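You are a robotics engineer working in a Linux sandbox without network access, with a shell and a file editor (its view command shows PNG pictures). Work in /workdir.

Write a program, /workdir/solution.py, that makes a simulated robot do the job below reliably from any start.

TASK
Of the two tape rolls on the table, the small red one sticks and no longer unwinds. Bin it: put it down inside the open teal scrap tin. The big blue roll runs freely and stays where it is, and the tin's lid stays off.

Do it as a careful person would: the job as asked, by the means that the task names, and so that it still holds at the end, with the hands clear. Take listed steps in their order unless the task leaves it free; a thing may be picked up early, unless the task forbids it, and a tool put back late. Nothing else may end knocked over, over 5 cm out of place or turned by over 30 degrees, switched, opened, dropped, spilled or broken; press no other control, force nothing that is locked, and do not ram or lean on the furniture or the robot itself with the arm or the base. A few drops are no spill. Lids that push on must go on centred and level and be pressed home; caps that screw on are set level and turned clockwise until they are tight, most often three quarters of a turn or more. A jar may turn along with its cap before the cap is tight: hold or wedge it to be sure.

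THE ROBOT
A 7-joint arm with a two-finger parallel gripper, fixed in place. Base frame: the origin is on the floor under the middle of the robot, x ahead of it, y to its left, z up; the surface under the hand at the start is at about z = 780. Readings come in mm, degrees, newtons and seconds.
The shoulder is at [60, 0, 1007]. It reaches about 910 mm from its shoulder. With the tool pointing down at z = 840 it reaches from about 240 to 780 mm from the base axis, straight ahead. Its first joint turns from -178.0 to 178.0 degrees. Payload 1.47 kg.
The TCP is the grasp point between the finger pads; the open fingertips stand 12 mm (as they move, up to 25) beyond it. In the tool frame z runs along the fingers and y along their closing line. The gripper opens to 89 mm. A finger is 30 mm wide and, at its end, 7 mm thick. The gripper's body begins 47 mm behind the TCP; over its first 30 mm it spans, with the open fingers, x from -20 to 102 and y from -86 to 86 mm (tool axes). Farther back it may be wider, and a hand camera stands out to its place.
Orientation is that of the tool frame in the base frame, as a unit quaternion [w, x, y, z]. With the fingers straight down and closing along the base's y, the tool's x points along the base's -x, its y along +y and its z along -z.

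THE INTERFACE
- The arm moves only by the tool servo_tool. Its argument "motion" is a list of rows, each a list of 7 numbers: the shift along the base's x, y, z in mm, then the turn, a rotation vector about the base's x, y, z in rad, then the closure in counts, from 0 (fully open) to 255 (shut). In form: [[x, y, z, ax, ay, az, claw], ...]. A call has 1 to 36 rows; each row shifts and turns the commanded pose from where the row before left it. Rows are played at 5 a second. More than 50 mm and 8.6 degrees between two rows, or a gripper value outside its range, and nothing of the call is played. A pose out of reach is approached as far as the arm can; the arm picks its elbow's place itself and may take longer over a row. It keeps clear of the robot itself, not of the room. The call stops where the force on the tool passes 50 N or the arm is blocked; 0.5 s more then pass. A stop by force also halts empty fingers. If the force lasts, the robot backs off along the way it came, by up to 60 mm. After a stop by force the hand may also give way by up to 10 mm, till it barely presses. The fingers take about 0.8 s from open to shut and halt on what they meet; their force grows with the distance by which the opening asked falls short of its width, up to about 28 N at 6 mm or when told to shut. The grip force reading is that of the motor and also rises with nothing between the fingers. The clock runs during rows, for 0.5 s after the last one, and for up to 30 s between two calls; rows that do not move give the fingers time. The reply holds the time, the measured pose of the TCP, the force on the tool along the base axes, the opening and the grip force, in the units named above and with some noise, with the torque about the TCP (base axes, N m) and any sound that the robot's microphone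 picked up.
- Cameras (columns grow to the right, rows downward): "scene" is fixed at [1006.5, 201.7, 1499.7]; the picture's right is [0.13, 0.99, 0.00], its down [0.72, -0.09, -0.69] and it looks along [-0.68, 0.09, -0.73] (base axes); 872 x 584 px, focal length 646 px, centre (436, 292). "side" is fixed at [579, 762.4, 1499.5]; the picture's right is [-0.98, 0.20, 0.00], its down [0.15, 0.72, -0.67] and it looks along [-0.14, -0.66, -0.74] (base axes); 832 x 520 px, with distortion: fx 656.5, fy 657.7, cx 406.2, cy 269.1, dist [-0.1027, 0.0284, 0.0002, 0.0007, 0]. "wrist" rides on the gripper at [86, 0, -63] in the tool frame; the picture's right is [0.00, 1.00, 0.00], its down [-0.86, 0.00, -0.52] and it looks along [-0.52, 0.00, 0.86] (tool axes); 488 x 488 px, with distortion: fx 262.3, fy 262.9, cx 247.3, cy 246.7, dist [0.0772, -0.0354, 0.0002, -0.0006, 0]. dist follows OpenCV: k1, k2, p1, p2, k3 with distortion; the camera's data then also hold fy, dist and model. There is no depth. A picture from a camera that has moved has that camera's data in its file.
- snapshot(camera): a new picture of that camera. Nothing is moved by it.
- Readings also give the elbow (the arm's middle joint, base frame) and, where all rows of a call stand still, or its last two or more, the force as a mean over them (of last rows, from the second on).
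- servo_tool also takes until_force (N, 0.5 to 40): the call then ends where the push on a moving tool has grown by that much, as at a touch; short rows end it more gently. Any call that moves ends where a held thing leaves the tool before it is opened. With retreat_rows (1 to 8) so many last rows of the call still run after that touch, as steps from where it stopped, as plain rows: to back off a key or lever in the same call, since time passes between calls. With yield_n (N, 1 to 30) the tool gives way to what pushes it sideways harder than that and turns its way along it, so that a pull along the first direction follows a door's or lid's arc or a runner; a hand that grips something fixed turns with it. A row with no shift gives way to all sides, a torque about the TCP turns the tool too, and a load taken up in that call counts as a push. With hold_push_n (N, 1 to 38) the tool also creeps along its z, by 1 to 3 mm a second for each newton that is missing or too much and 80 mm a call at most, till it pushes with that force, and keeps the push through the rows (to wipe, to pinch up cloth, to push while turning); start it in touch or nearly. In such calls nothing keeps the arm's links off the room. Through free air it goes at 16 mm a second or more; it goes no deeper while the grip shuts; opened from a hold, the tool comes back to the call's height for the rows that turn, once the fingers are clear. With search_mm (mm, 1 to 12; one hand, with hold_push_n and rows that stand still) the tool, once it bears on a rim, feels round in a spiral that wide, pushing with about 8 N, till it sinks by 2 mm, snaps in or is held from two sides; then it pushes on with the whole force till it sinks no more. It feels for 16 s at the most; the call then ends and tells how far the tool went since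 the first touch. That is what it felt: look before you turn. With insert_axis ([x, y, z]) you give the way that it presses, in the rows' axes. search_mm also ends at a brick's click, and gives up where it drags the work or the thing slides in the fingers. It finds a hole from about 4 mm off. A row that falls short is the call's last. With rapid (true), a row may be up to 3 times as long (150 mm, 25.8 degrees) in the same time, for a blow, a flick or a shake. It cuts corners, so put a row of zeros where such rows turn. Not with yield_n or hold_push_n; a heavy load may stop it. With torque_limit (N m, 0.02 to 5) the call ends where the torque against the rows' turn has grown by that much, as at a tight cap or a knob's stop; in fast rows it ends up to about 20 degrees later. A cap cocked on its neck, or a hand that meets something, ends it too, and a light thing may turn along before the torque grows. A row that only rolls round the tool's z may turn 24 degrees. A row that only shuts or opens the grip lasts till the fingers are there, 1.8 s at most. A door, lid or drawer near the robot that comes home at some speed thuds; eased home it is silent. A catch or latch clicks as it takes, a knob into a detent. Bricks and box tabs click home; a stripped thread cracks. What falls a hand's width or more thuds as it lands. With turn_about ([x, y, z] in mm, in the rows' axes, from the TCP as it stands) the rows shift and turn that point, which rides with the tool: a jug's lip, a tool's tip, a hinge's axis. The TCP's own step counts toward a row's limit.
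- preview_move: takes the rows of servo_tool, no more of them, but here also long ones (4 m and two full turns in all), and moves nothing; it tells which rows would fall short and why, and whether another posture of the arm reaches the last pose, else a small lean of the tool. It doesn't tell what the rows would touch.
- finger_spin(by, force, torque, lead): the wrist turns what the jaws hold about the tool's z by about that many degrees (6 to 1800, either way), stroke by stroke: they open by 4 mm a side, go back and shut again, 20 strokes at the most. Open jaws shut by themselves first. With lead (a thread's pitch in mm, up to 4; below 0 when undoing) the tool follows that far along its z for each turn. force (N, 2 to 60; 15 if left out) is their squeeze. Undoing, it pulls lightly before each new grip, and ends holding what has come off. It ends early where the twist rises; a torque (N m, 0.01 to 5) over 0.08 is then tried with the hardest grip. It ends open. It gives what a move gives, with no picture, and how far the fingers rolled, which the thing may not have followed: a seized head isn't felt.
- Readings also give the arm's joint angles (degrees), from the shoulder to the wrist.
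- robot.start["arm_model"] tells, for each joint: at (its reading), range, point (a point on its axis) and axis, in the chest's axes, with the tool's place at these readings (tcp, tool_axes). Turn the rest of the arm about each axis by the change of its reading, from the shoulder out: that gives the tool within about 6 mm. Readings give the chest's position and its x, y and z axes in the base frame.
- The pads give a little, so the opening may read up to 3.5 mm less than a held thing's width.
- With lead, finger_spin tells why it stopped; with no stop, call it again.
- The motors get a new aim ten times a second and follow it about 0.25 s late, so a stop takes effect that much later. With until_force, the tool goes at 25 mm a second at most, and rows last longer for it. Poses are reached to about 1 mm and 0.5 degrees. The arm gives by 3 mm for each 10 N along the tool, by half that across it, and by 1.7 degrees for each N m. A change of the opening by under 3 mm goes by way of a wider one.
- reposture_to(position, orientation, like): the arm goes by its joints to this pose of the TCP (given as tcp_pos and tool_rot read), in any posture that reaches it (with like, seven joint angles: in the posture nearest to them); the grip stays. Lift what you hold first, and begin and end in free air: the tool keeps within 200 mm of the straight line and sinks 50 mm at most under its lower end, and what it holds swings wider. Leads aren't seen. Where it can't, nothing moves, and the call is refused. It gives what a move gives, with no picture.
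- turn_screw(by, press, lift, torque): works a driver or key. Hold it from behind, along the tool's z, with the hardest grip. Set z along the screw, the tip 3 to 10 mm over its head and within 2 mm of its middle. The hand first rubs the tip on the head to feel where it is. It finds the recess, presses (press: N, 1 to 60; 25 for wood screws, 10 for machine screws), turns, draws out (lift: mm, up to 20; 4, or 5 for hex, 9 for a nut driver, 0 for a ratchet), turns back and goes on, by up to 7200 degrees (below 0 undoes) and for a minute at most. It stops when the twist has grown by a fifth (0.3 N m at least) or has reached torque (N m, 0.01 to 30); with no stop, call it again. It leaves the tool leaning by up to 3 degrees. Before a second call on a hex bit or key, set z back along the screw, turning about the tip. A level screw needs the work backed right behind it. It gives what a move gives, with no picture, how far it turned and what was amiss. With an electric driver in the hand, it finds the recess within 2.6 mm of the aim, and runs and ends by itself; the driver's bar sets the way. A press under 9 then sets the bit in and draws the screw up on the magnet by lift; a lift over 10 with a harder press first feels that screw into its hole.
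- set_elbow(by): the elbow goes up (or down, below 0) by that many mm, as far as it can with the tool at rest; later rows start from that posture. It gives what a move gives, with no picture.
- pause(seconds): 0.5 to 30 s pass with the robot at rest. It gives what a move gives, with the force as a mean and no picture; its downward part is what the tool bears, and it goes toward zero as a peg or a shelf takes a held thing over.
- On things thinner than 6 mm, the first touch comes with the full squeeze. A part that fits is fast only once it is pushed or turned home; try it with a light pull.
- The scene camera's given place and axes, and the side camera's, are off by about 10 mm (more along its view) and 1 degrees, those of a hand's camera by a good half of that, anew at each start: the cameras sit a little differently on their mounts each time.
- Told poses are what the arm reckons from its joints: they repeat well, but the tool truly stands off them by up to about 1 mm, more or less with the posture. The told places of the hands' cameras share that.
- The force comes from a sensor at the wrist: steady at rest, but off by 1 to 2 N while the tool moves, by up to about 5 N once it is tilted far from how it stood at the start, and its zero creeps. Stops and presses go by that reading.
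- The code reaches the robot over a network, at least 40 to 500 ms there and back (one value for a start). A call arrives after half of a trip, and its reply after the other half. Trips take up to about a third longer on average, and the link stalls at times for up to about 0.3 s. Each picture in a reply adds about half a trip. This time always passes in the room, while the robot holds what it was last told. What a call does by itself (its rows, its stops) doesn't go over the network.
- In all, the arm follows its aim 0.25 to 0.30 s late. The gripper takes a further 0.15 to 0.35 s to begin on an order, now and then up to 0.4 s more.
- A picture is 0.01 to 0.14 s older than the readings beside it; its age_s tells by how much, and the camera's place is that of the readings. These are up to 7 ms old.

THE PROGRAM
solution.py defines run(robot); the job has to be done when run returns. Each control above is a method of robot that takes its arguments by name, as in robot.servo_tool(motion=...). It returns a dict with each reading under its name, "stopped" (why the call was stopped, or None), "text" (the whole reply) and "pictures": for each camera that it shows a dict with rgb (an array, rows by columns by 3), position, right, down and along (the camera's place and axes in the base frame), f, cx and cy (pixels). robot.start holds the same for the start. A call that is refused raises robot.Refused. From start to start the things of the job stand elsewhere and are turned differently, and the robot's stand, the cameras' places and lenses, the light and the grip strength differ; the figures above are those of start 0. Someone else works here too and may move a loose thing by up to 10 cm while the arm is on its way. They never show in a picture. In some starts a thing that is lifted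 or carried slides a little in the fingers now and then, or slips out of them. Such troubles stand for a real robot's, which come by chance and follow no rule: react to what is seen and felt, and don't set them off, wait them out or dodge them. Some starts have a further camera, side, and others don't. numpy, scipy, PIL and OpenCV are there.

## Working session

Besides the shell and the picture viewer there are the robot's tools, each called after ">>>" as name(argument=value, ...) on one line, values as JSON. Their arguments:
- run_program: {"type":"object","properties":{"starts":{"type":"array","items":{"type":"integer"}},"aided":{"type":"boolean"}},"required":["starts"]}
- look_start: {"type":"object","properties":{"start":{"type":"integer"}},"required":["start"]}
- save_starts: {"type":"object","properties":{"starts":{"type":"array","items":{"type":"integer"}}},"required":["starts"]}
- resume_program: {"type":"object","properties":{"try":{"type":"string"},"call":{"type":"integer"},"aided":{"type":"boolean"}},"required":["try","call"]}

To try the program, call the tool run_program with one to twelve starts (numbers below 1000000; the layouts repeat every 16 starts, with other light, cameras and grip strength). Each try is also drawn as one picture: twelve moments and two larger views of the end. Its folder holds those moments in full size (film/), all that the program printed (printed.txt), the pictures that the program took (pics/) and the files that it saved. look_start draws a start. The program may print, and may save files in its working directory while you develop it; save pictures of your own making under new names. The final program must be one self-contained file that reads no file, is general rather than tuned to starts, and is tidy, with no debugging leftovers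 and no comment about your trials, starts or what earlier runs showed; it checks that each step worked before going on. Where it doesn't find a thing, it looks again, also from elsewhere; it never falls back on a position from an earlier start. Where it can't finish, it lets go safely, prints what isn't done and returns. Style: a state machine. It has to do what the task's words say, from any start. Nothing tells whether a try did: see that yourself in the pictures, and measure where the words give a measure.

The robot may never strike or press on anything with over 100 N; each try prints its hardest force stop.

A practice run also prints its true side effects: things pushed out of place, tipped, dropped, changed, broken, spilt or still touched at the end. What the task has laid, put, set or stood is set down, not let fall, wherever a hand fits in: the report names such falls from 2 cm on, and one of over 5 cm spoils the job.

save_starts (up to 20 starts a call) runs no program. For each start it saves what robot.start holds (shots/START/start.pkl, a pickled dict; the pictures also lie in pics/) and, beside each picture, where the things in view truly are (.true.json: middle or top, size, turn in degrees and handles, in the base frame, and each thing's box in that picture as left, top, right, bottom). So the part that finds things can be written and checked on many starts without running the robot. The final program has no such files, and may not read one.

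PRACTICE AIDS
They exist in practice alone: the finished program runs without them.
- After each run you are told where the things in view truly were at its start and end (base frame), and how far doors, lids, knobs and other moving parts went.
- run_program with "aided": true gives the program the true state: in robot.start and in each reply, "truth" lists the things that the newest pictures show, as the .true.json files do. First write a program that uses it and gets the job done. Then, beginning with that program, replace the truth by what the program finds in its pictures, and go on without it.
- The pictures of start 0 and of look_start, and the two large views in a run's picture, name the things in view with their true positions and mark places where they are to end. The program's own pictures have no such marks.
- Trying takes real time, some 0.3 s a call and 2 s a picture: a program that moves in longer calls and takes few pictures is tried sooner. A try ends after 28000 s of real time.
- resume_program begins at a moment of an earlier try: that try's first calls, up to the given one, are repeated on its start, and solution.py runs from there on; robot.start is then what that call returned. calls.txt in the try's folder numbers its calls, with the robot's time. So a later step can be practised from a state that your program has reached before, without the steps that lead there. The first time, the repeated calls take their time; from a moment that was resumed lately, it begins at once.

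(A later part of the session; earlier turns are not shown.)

View /tmp/m0.png

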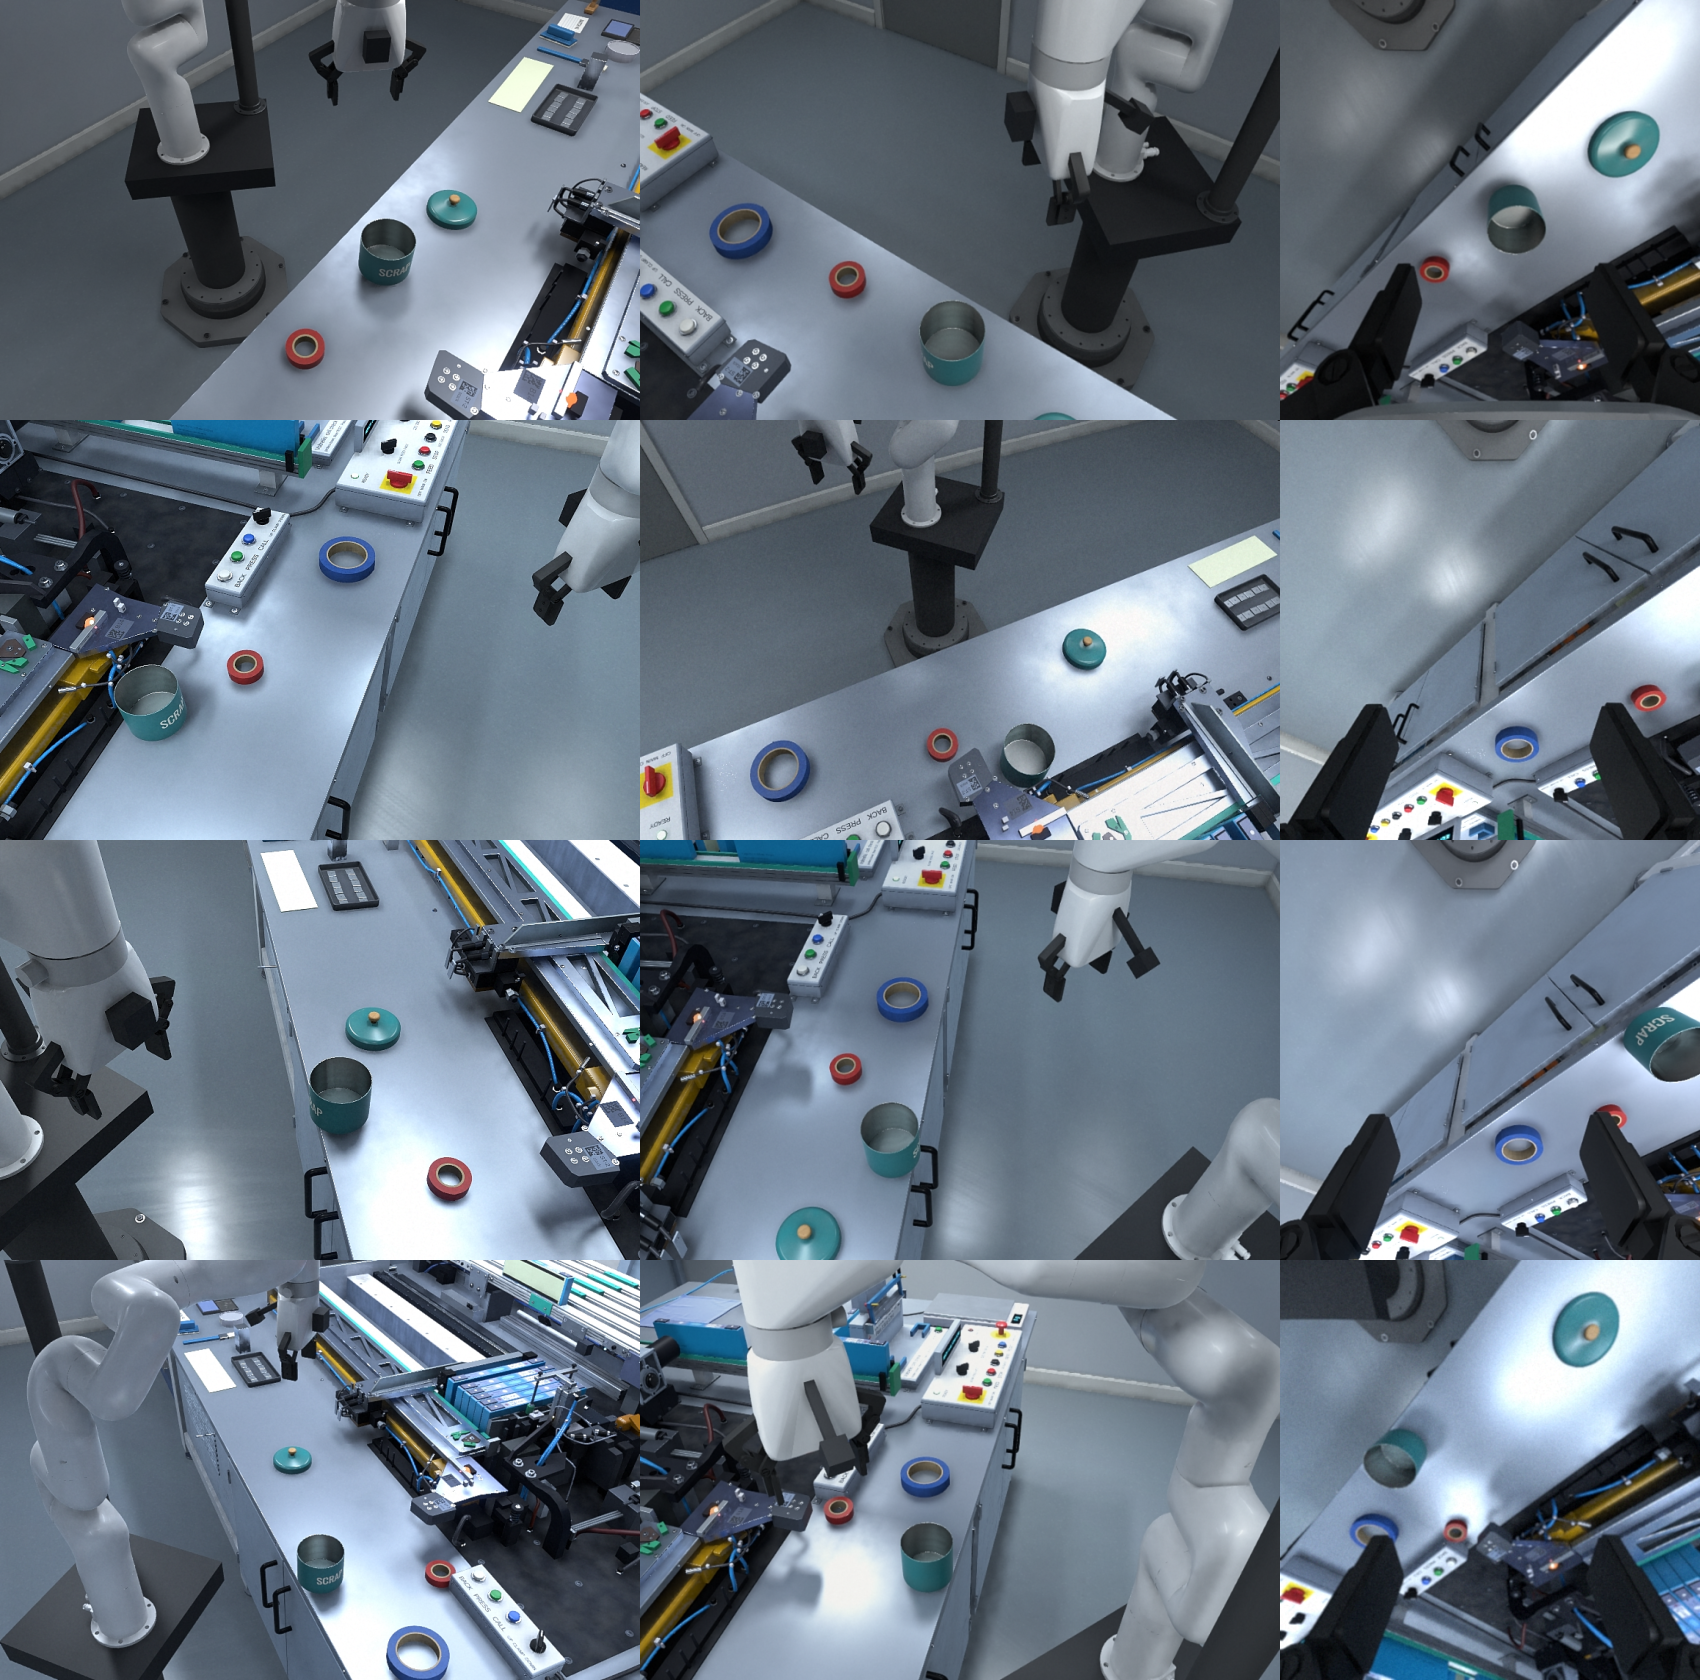

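View /tmp/m1.png

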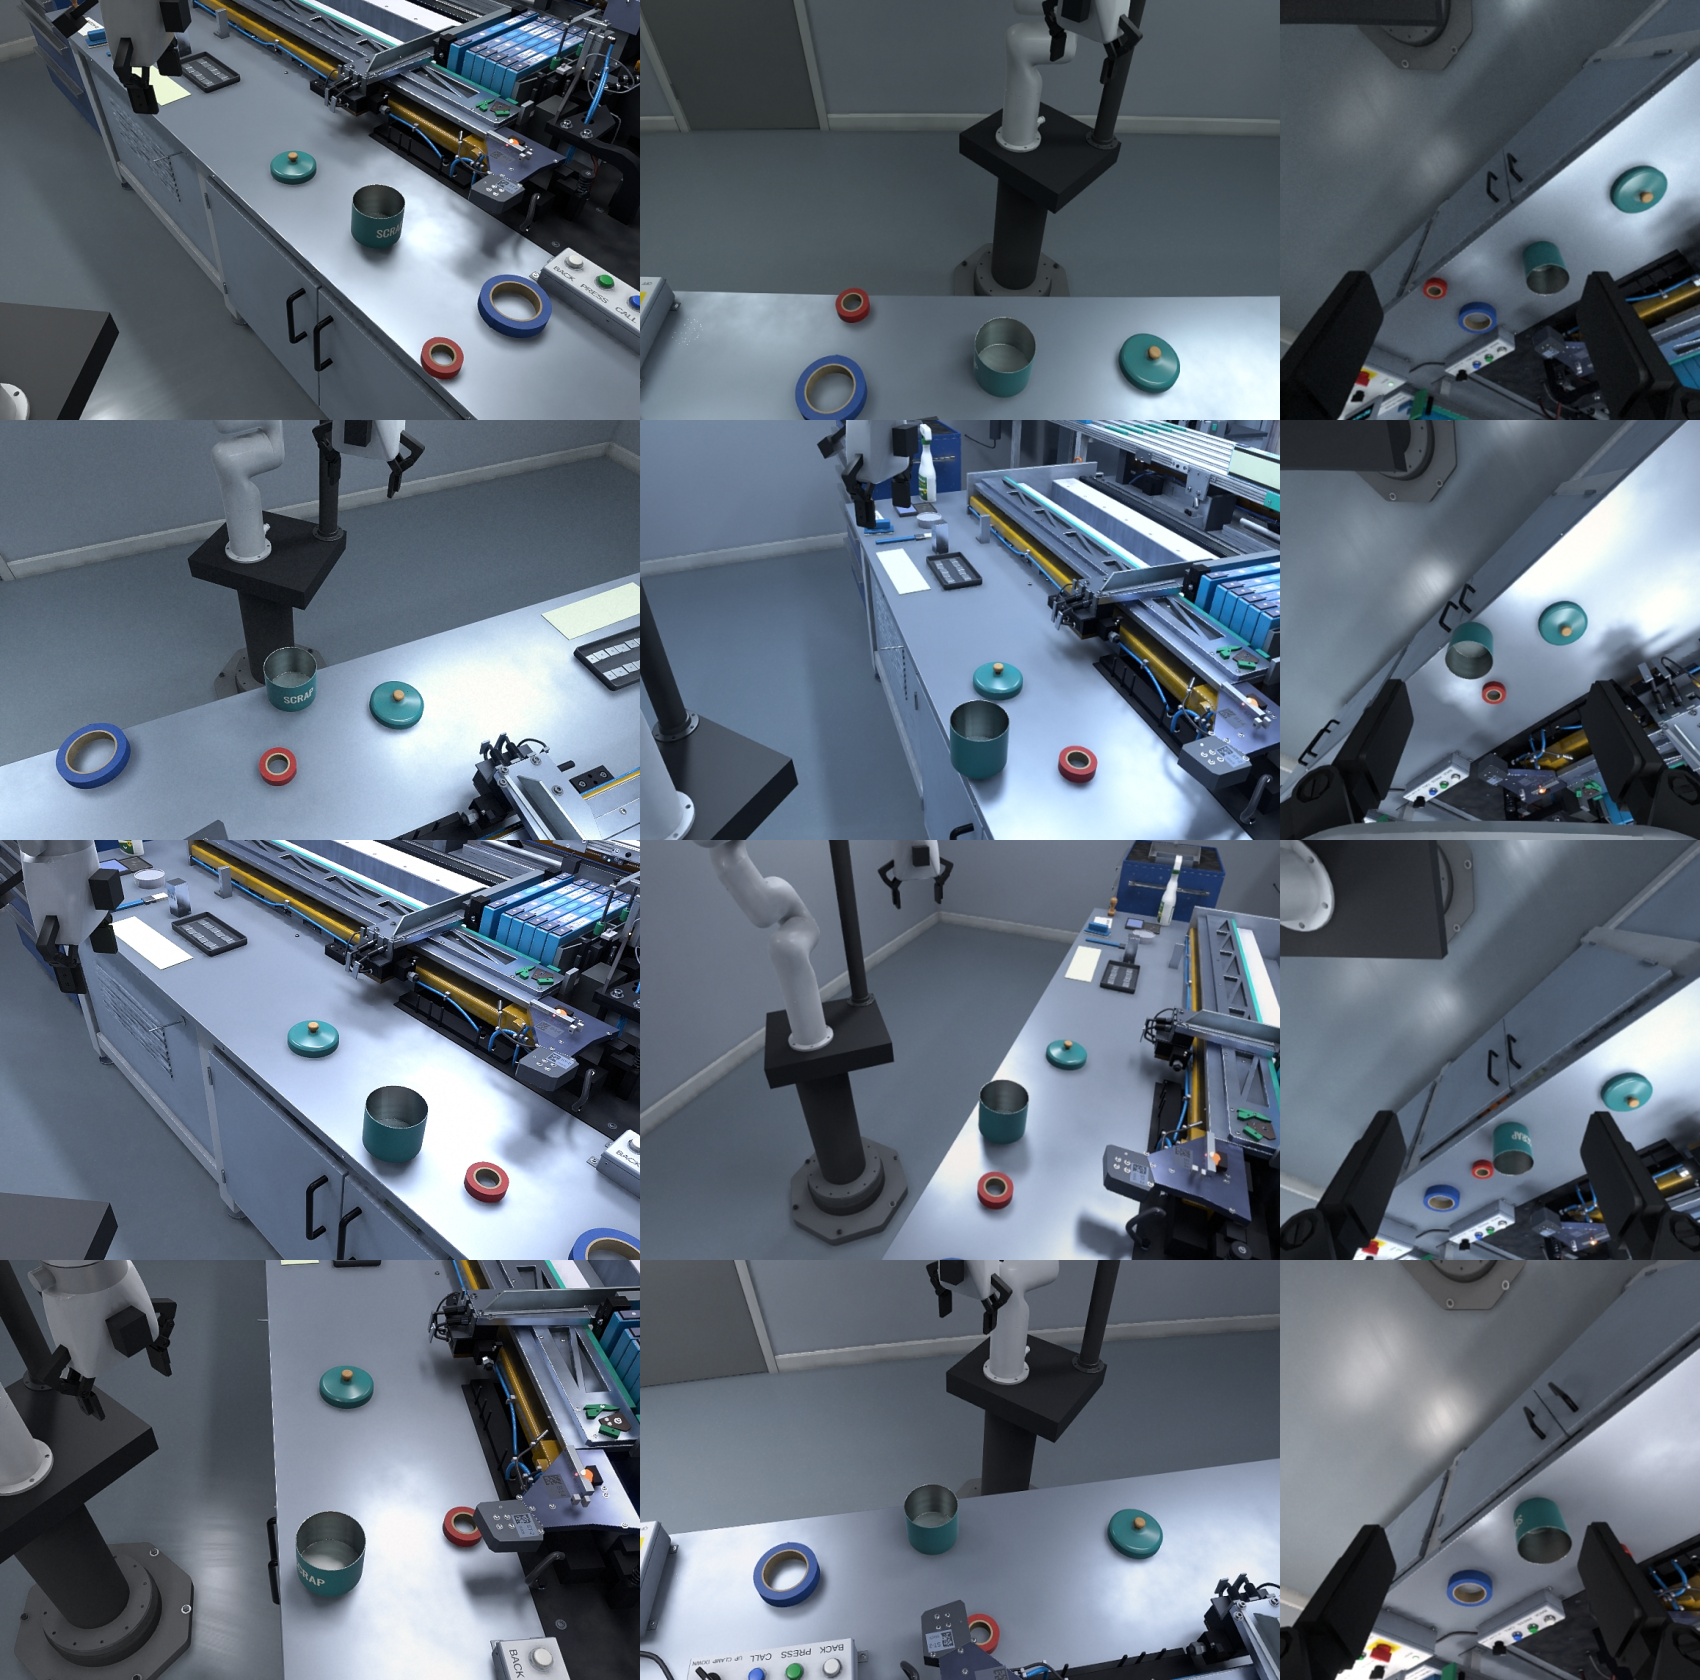

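View /tmp/m2.png

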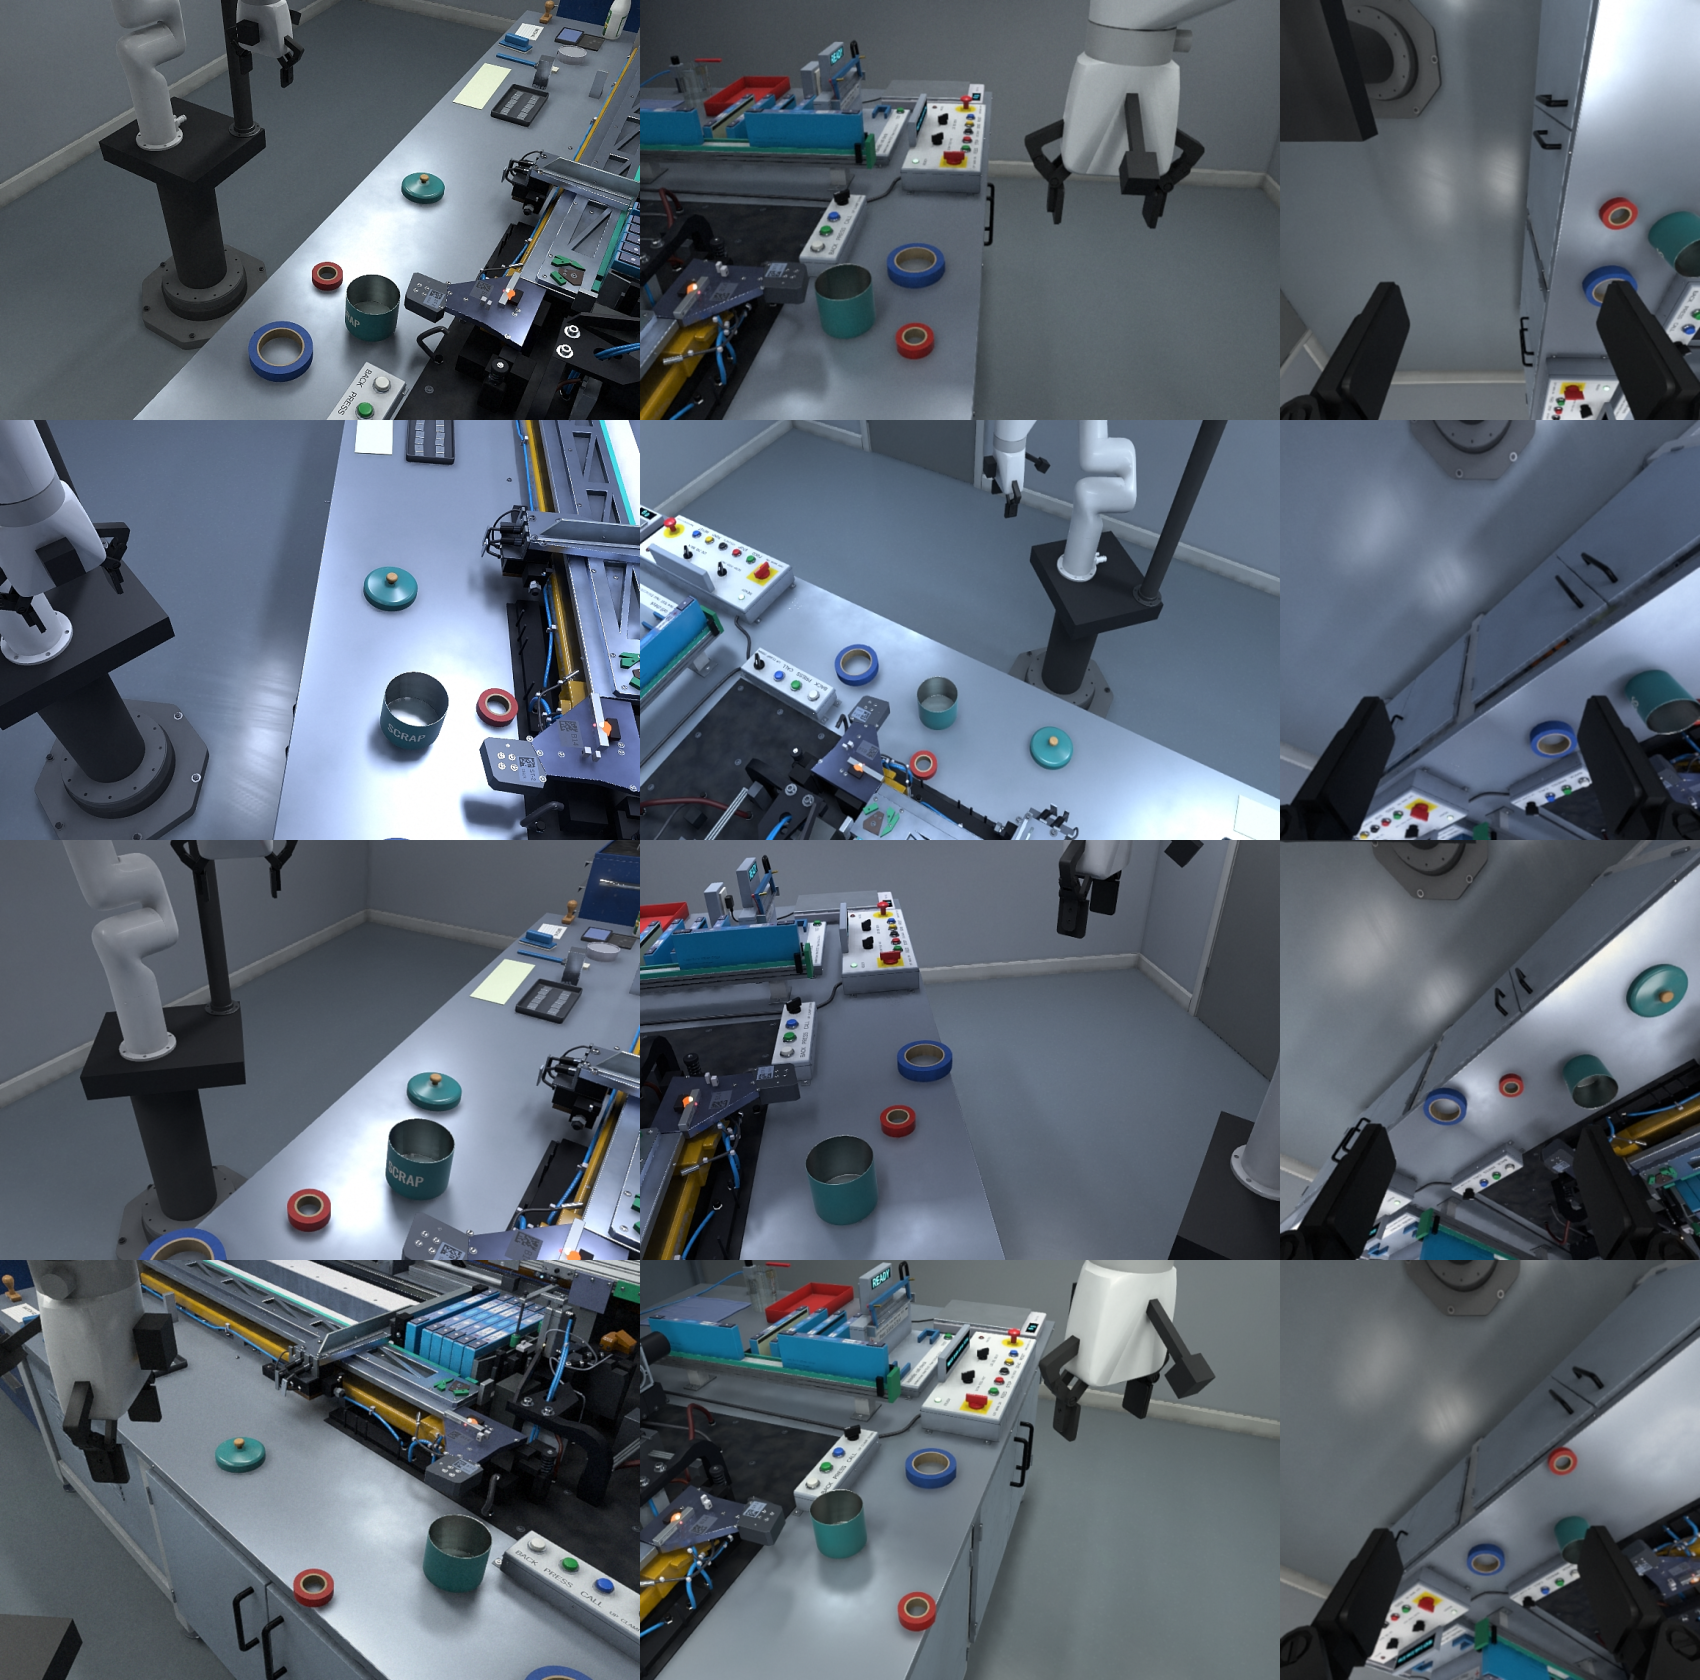

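View /tmp/m3.png

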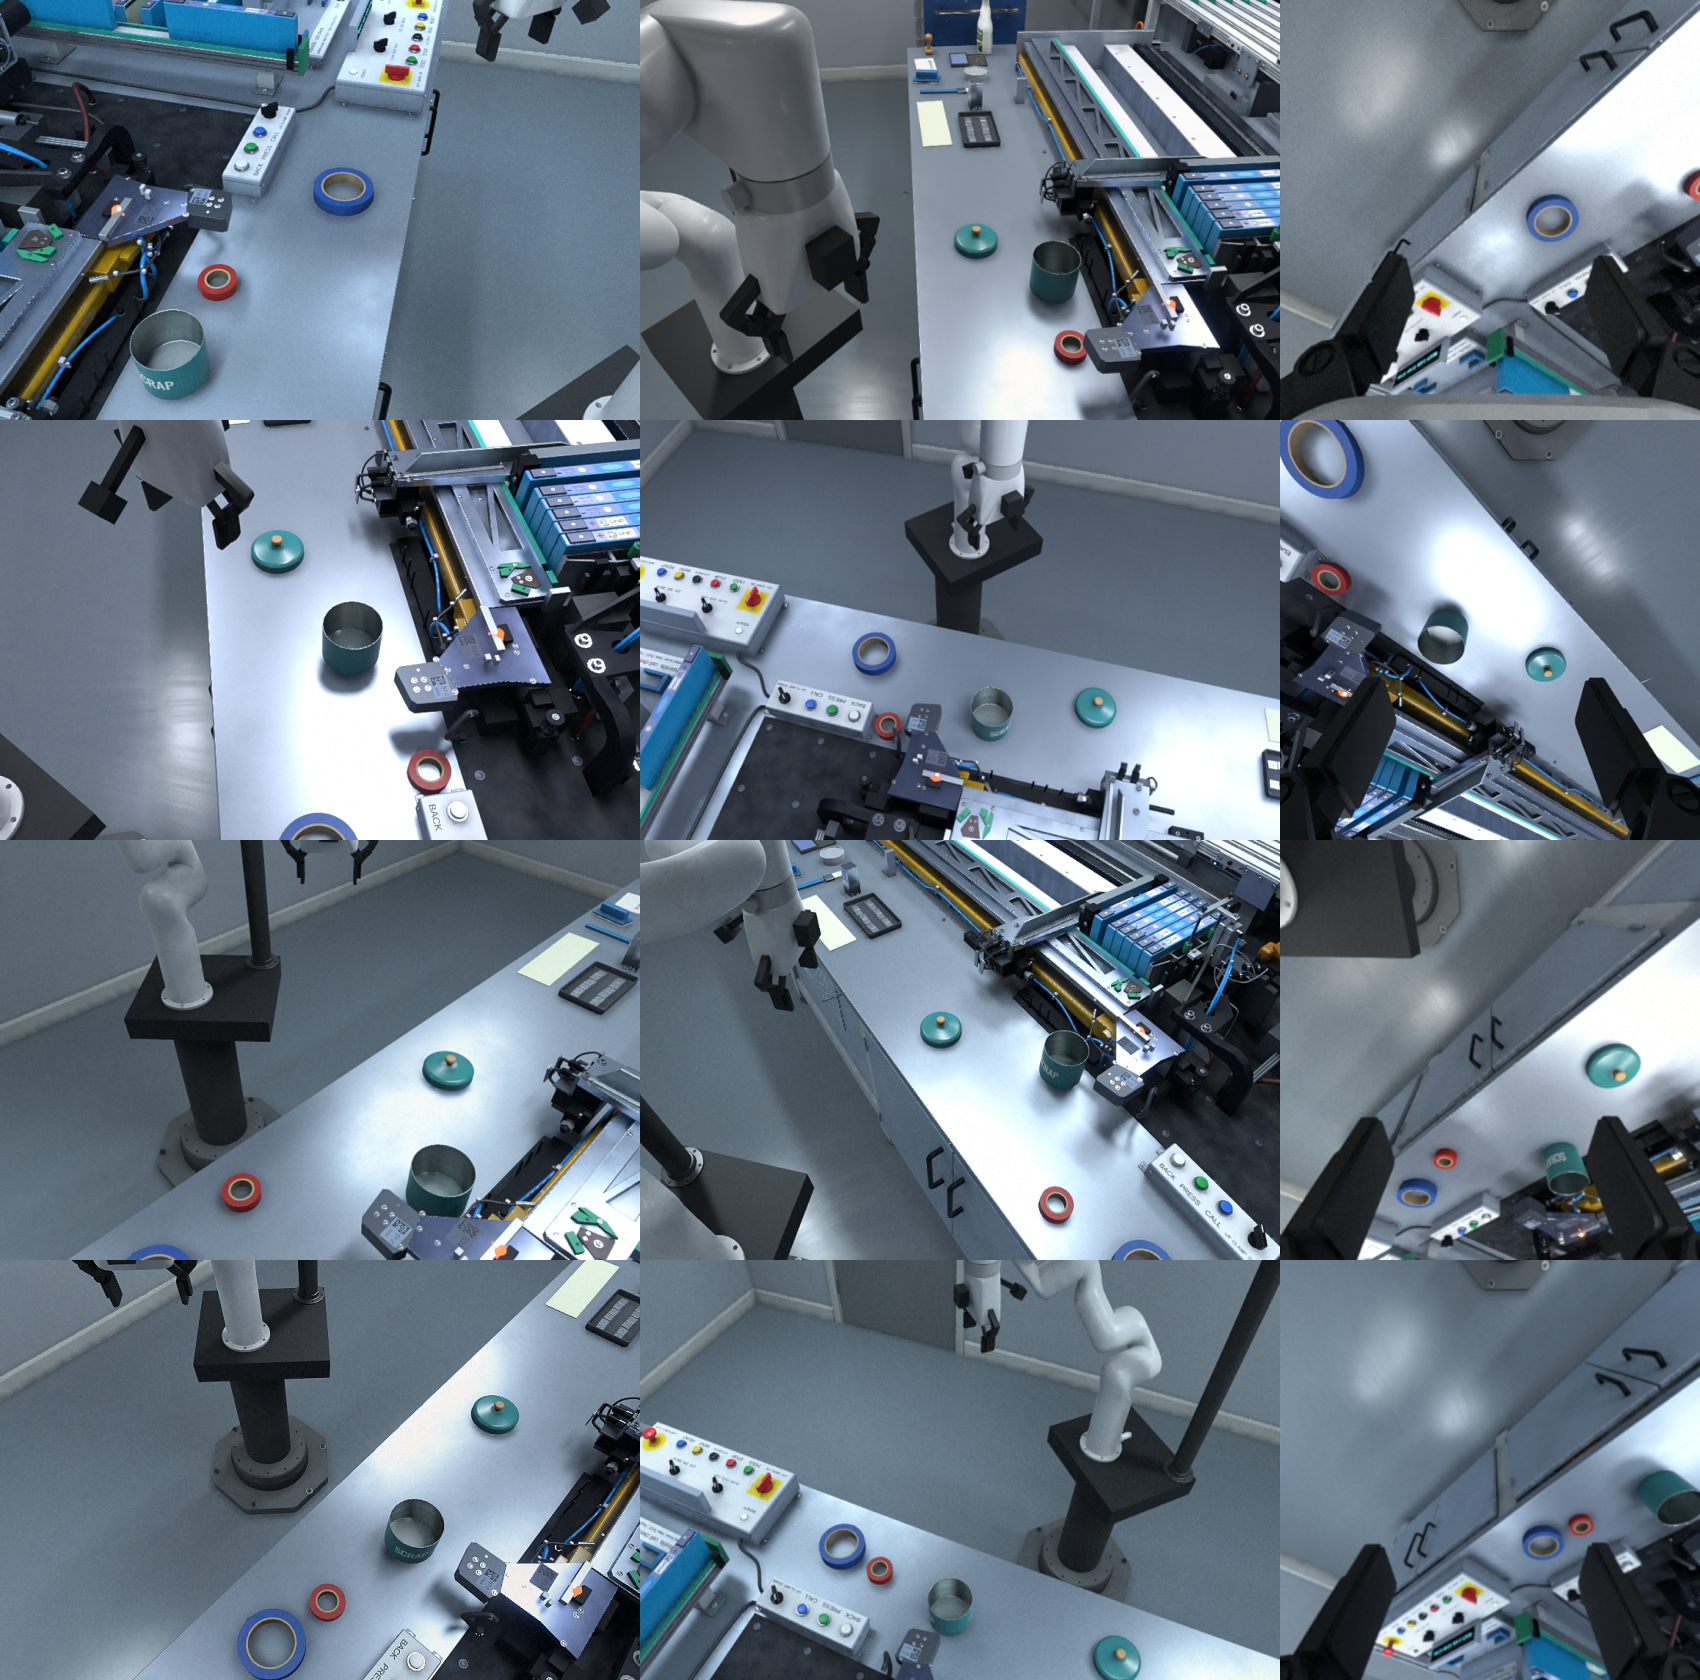

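```bash
mkdir -p /workdir/dev; cd /workdir; cat > dev/base.py <<'E'
import numpy as np, cv2, pickle, json
from scipy.spatial.transform import Rotation as Rot
def quat2R(q): return Rot.from_quat([q[1],q[2],q[3],q[0]]).as_matrix()
def R2quat(R):
    q=Rot.from_matrix(R).as_quat(); return [q[3],q[0],q[1],q[2]]
def Rz(a): return Rot.from_euler('z',a,degrees=True).as_matrix()
def Ry(a): return Rot.from_euler('y',a,degrees=True).as_matrix()
def Rx(a): return Rot.from_euler('x',a,degrees=True).as_matrix()
DOWN=np.diag([-1.,1.,-1.])
class Arm:
    def __init__(s,robot):
        s.r=robot; s.last=robot.start; s.claw=0; s.sync()
    def sync(s):
        s.p=np.array(s.last['tcp_pos'],float); s.R=quat2R(s.last['tool_rot'])
    def rows(s,p,R,claw,step=40,astep=7):
        d=np.array(p,float)-s.p; rv=Rot.from_matrix(R@s.R.T).as_rotvec()
        n=int(max(1,np.ceil(np.linalg.norm(d)/step),np.ceil(np.degrees(np.linalg.norm(rv))/astep)))
        return [[*map(float,d/n),*map(float,rv/n),int(claw)]]*n
    def go(s,p=None,R=None,claw=None,step=40,astep=7,hold=0,**kw):
        p=s.p if p is None else np.array(p,float); R=s.R if R is None else R
        if claw is not None: s.claw=claw
        rows=s.rows(p,R,s.claw,step,astep)+[[0,0,0,0,0,0,int(s.claw)]]*hold
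        while rows:
            s.last=s.r.servo_tool(motion=rows[:36],**kw); rows=rows[36:]
            if s.last['stopped']: break
        if s.last['stopped']: s.sync()
        else: s.p=p; s.R=R
        l=s.last
        print('go',np.round(p,1),'->',l['tcp_pos'],'rot err %.1f'%np.degrees(Rot.from_matrix(quat2R(l['tool_rot'])@R.T).magnitude()),'F',l['contact_force'],'w',l['grip_width'],l['grasp_force'],'stop',l['stopped'])
        return l
    def snap(s,c='wrist'):
        r=s.r.snapshot(camera=c); return r
def truth(d,name):
    for t in d['truth']:
        if t['name']==name: return t
E
cat > dev/p1.py <<'E'
def run(robot):
    a=Arm(robot)
    print(robot.start['truth'])
    roll=np.array(truth(robot.start,'insulating tape')['centre']); tin=np.array(truth(robot.start,'scrap tin')['centre'])
    R=Rz(20)@DOWN
    r=a.go([*roll[:2],950],R)
    print(r.keys(), r['text'], list(r['pictures']))
    r=a.snap(); print(r.keys(), r['text'])
    a.go([*roll[:2],850]); a.snap()
    a.go([*roll[:2],810],claw=0); a.snap(); a.snap('scene'); a.snap('side')
    a.go([*roll[:2],950])
    for claw in (60,70,80,120,160,200,230,255):
        a.go(claw=claw,hold=3)
    a.go([*tin[:2],950]); a.snap()
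    for claw in (255,200,160,70):
        a.go(claw=claw,hold=3)
        a.go([*tin[:2],880])
        r=a.go([*tin[:2],800],step=5,until_force=4); print(r['text'])
        a.snap('scene');a.snap('side'); a.snap()
        a.go([*tin[:2],900])
E
cat dev/base.py dev/p1.py > solution.py
```

```text
(no output)
```

>>> run_program(starts=[0], aided=true)

```text
start 0: the program ran to its end; ended at 59 s after 47 calls; force stops 0; side effects: none; picture: runs/002_start0/film.png
truly, at the start (base frame, mm): insulating tape middle [664.0, 233.0, 789.0], turned -130.0 degrees; scrap tin middle [511.0, 398.0, 820.0], turned 98.0 degrees; lid middle [396.0, 566.0, 802.0], turned -45.0 degrees
truly, at the end (base frame, mm): insulating tape middle [664.0, 233.0, 789.0], turned -130.0 degrees; scrap tin middle [512.0, 399.0, 820.0], turned 98.0 degrees; lid middle [396.0, 566.0, 802.0], turned -45.0 degrees; pusher back button middle [912.0, 304.0, 832.0], slid to -0.0 (shut 0.0, open 5.0)
truly, parts that move: pusher back button slides from 0 (shut) to 5 (open) mm: -0 at the start, -0 to -0 on the way, -0 at the end; stack press button slides from 0 (shut) to 5 (open) mm: -0 at the start, -0 to -0 on the way, -0 at the end; cell call button slides from 0 (shut) to 5 (open) mm: -0 at the start, -0 to -0 on the way, -0 at the end; clamp switch turns from -45 (shut) to 45 (open) degrees: -45 at the start, -45 to -45 on the way, -45 at the end; middle cupboard right door turns from 0 (shut) to 110 (open) degrees: 0 at the start, 0 to 0 on the way, 0 at the end; middle cupboard left door turns from 0 (shut) to 110 (open) degrees: 0 at the start, 0 to 0 on the way, 0 at the end
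, 0.0, 0.0], [0.0, 1.0, 0.0], [0.0, 0.0, 1.0]]
stopped in row 13: the force on the tool changed by as much as was asked; the commanded pose now lies on the row's line, as far along as the tool got
go [511. 398. 900.] -> [511.0, 397.7, 900.1] rot err 0.2 F [0.2, -0.3, 0.6] w 18.8 0.1 stop None
go [511. 398. 900.] -> [510.8, 397.9, 900.2] rot err 0.2 F [0.2, 0.0, 0.1] w 32.8 0.1 stop None
go [511. 398. 880.] -> [510.4, 397.7, 881.1] rot err 0.2 F [0.1, 0.1, 0.1] w 32.8 0.1 stop None
go [511. 398. 800.] -> [510.8, 398.5, 831.0] rot err 0.2 F [0.5, 0.1, 0.9] w 32.8 0.1 stop stopped in row 12: the force on the tool changed by as much as was asked; the commanded pose now lies on the row's line, as far along as the tool got
time: 50.3
tcp_pos: [510.8, 398.5, 831.0]
tool_rot: [0.002, -0.175, 0.985, 0.001]
contact_force: [0.5, 0.1, 0.9]
moment: [0.0, 0.02, -0.01]
grip_width: 32.8
grasp_force: 0.1
joint angles: [26.2, 34.8, 18.7, 93.5, -13.1, 53.6, -150.6]
elbow: [239.1, 107.1, 1219.0]
joints allow a turn about the tool's z of: [360.0, -40.0]
chest position: [-0.0, -0.0, 1007.0]
chest axes: [[1.0, 0.0, 0.0], [0.0, 1.0, 0.0], [0.0, 0.0, 1.0]]
stopped in row 12: the force on the tool changed by as much as was asked; the commanded pose now lies on the row's line, as far along as the tool got
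go [511. 398. 900.] -> [510.6, 398.2, 900.6] rot err 0.0 F [0.3, 0.3, 0.6] w 32.8 0.1 stop None
go [511. 398. 900.] -> [510.5, 398.3, 900.5] rot err 0.0 F [0.1, -0.2, 0.2] w 64.7 0.1 stop None
go [511. 398. 880.] -> [510.7, 397.7, 880.8] rot err 0.0 F [0.1, 0.0, 0.3] w 64.7 0.2 stop None
go [511. 398. 800.] -> [510.8, 398.3, 872.3] rot err 0.1 F [-0.3, 0.2, 1.1] w 64.7 0.3 stop stopped in row 4: the force on the tool changed by as much as was asked; the commanded pose now lies on the row's line, as far along as the tool got
time: 56.8
tcp_pos: [510.8, 398.3, 872.3]
tool_rot: [0.002, -0.175, 0.985, 0.0]
contact_force: [-0.3, 0.2, 1.1]
moment: [-0.06, 0.01, -0.01]
grip_width: 64.7
grasp_force: 0.3
joint angles: [25.2, 31.8, 20.2, 91.3, -12.4, 58.9, -151.0]
elbow: [230.2, 99.9, 1229.9]
joints allow a turn about the tool's z of: [360.0, -40.0]
chest position: [-0.0, -0.0, 1007.0]
chest axes: [[1.0, 0.0, 0.0], [0.0, 1.0, 0.0], [0.0, 0.0, 1.0]]
stopped in row 4: the force on the tool changed by as much as was asked; the commanded pose now lies on the row's line, as far along as the tool got
go [511. 398. 900.] -> [510.8, 397.3, 898.5] rot err 0.2 F [0.2, -0.2, -0.4] w 64.7 0.0 stop None
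```

```bash
cd /workdir; ls runs runs/002_start0 runs/002_start0/pics; grep -v '^[a-z_ ]*:' runs/002_start0/printed.txt | cut -c1-260
```

```text
runs:
002_start0

runs/002_start0:
calls.txt
film
film.png
pics
printed.txt
solution.py

runs/002_start0/pics:
000_scene.json
000_scene.png
000_side.json
000_side.png
000_wrist.json
000_wrist.png
002_wrist.json
002_wrist.png
004_wrist.json
004_wrist.png
007_wrist.json
007_wrist.png
008_scene.json
008_scene.png
009_side.json
009_side.png
023_wrist.json
023_wrist.png
028_scene.json
028_scene.png
029_side.json
029_side.png
030_wrist.json
030_wrist.png
036_scene.json
036_scene.png
037_side.json
037_side.png
038_wrist.json
038_wrist.png
044_scene.json
044_scene.png
045_side.json
045_side.png
046_wrist.json
046_wrist.png
052_scene.json
052_scene.png
053_side.json
053_side.png
054_wrist.json
054_wrist.png
[{'name': 'insulating tape', 'centre': [664.0, 233.0, 789.0], 'size': [62.0, 62.0, 19.0], 'yaw': -130.0, 'tilt': 0, 'foot_top_z': [780.0, 799.0]}, {'name': 'scrap tin', 'centre': [511.0, 398.0, 820.0], 'size': [96.0, 96.0, 80.0], 'yaw': 98.0, 'tilt': 0, 'foot_
go [664. 233. 950.] -> [664.4, 232.4, 948.9] rot err 0.1 F [0.1, -0.4, 0.1] w 88.7 0.1 stop None
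dict_keys(['stopped', 'text', 'time', 'tcp_pos', 'tool_rot', 'contact_force', 'moment', 'grip_width', 'grasp_force', 'joint angles', 'elbow', "joints allow a turn about the tool's z of", 'chest position', 'chest axes', 'truth', 'pictures']) time: 2.6
joints allow a turn about the tool's z of: [360.0, 0.0]
dict_keys(['stopped', 'text', 'taken', 'truth', 'pictures']) taken
go [664. 233. 850.] -> [663.7, 233.0, 849.3] rot err 0.1 F [0.0, -0.1, 0.0] w 88.7 0.0 stop None
go [664. 233. 810.] -> [665.4, 232.7, 810.7] rot err 0.2 F [0.1, 0.2, -0.3] w 88.7 0.1 stop None
go [664. 233. 950.] -> [665.0, 232.2, 949.5] rot err 0.2 F [0.1, 0.2, 0.1] w 88.7 0.1 stop None
go [664. 233. 950.] -> [664.9, 232.2, 949.2] rot err 0.2 F [0.1, 0.4, 0.0] w 67.9 0.0 stop None
go [664. 233. 950.] -> [664.9, 232.3, 949.2] rot err 0.2 F [0.1, 0.4, -0.1] w 64.7 0.1 stop None
go [664. 233. 950.] -> [664.9, 232.3, 949.2] rot err 0.2 F [0.2, 0.4, 0.0] w 60.9 0.0 stop None
go [664. 233. 950.] -> [664.9, 232.3, 949.2] rot err 0.2 F [0.1, 0.2, -0.1] w 46.7 0.1 stop None
go [664. 233. 950.] -> [664.9, 232.3, 949.2] rot err 0.2 F [-0.1, 0.1, 0.0] w 32.8 0.0 stop None
go [664. 233. 950.] -> [664.9, 232.3, 949.2] rot err 0.2 F [0.1, 0.0, 0.0] w 18.8 0.1 stop None
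go [664. 233. 950.] -> [664.9, 232.3, 949.2] rot err 0.2 F [-0.1, 0.1, -0.1] w 8.1 0.0 stop None
go [664. 233. 950.] -> [664.9, 232.3, 949.2] rot err 0.2 F [-0.1, 0.0, -0.1] w 0.0 22.5 stop None
go [511. 398. 950.] -> [511.1, 397.6, 949.1] rot err 0.2 F [0.0, -0.1, -0.1] w 0.0 22.3 stop None
go [511. 398. 950.] -> [511.6, 397.2, 949.1] rot err 0.2 F [-0.1, 0.0, -0.1] w 0.0 22.3 stop None
go [511. 398. 880.] -> [511.8, 397.4, 879.7] rot err 0.2 F [0.1, 0.0, 0.2] w 0.0 23.0 stop None
go [511. 398. 800.] -> [511.9, 398.2, 825.5] rot err 0.2 F [0.3, 0.4, 0.6] w 0.0 22.3 stop stopped in row 13: the force on the tool changed by as much as was asked; the commanded pose now lies on the row's line, as far along as the tool got
joints allow a turn about the tool's z of: [360.0, -40.0]
stopped in row 13: the force on the tool changed by as much as was asked; the commanded pose now lies on the row's line, as far along as the tool got
go [511. 398. 900.] -> [511.2, 397.5, 900.6] rot err 0.2 F [0.3, -0.1, 0.4] w 0.0 23.0 stop None
go [511. 398. 900.] -> [511.0, 397.7, 900.3] rot err 0.1 F [-0.1, -0.1, 0.0] w 18.8 0.0 stop None
go [511. 398. 880.] -> [511.1, 397.5, 880.4] rot err 0.1 F [0.3, 0.1, 0.1] w 18.8 0.0 stop None
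go [511. 398. 800.] -> [511.0, 397.7, 827.4] rot err 0.0 F [0.3, 0.3, 0.6] w 18.8 0.1 stop stopped in row 13: the force on the tool changed by as much as was asked; the commanded pose now lies on the row's line, as far along as the tool got
joints allow a turn about the tool's z of: [360.0, -40.0]
stopped in row 13: the force on the tool changed by as much as was asked; the commanded pose now lies on the row's line, as far along as the tool got
go [511. 398. 900.] -> [511.0, 397.7, 900.1] rot err 0.2 F [0.2, -0.3, 0.6] w 18.8 0.1 stop None
go [511. 398. 900.] -> [510.8, 397.9, 900.2] rot err 0.2 F [0.2, 0.0, 0.1] w 32.8 0.1 stop None
go [511. 398. 880.] -> [510.4, 397.7, 881.1] rot err 0.2 F [0.1, 0.1, 0.1] w 32.8 0.1 stop None
go [511. 398. 800.] -> [510.8, 398.5, 831.0] rot err 0.2 F [0.5, 0.1, 0.9] w 32.8 0.1 stop stopped in row 12: the force on the tool changed by as much as was asked; the commanded pose now lies on the row's line, as far along as the tool got
joints allow a turn about the tool's z of: [360.0, -40.0]
stopped in row 12: the force on the tool changed by as much as was asked; the commanded pose now lies on the row's line, as far along as the tool got
go [511. 398. 900.] -> [510.6, 398.2, 900.6] rot err 0.0 F [0.3, 0.3, 0.6] w 32.8 0.1 stop None
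go [511. 398. 900.] -> [510.5, 398.3, 900.5] rot err 0.0 F [0.1, -0.2, 0.2] w 64.7 0.1 stop None
go [511. 398. 880.] -> [510.7, 397.7, 880.8] rot err 0.0 F [0.1, 0.0, 0.3] w 64.7 0.2 stop None
go [511. 398. 800.] -> [510.8, 398.3, 872.3] rot err 0.1 F [-0.3, 0.2, 1.1] w 64.7 0.3 stop stopped in row 4: the force on the tool changed by as much as was asked; the commanded pose now lies on the row's line, as far along as the tool got
joints allow a turn about the tool's z of: [360.0, -40.0]
stopped in row 4: the force on the tool changed by as much as was asked; the commanded pose now lies on the row's line, as far along as the tool got
go [511. 398. 900.] -> [510.8, 397.3, 898.5] rot err 0.2 F [0.2, -0.2, -0.4] w 64.7 0.0 stop None
```

View /workdir/runs/002_start0/film.png

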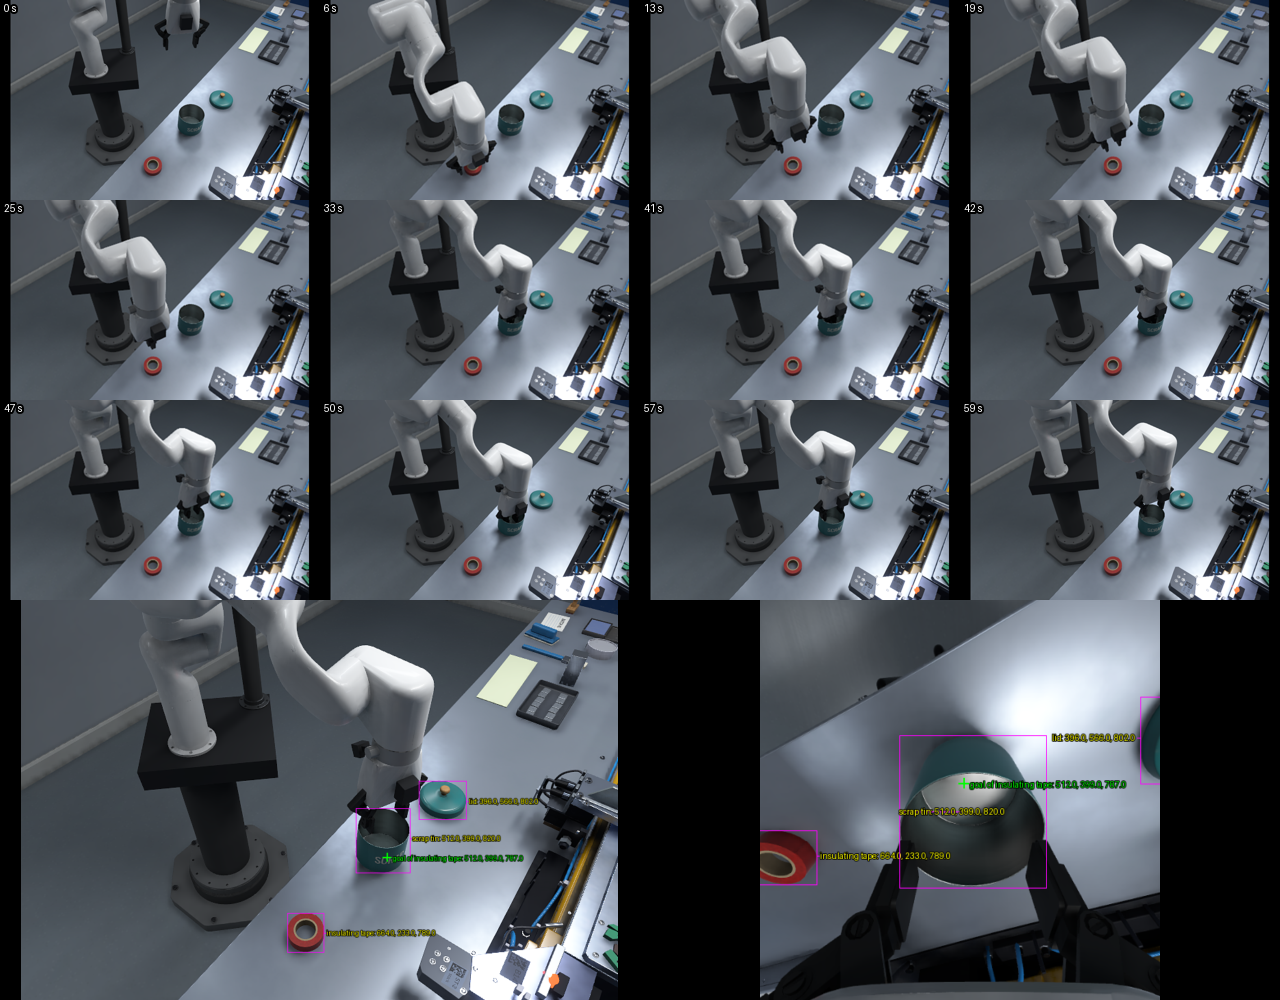

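```bash
cd /workdir/runs/002_start0/pics; python3 - <<'E'
import cv2,numpy as np
a=[cv2.resize(cv2.imread(f'{n}_wrist.png'),None,fx=1.5,fy=1.5,interpolation=cv2.INTER_CUBIC) for n in ('004','007')]
b=[cv2.resize(cv2.imread(f'{n}_side.png')[240:484,290:534],None,fx=3,fy=3,interpolation=cv2.INTER_CUBIC) for n in ('029',)]+[cv2.resize(cv2.imread(f'{n}_scene.png')[170:414,410:654],None,fx=3,fy=3,interpolation=cv2.INTER_CUBIC) for n in ('036',)]
cv2.imwrite('/tmp/a.png',np.vstack([np.hstack(a),np.hstack(b)]))
E
cat 007_wrist.json
```

```text
{"position": [584.3, 203.4, 873.2], "right": [-0.3439, 0.939, 0.0012], "down": [0.8037, 0.2936, 0.5176], "along": [0.4857, 0.179, -0.8556], "f": 262.3, "cx": 247.3, "cy": 246.7, "fy": 262.9, "dist": [0.0772, -0.0354, 0.0002, -0.0006, 0], "model": "radial", "age_s": 0.041}
```

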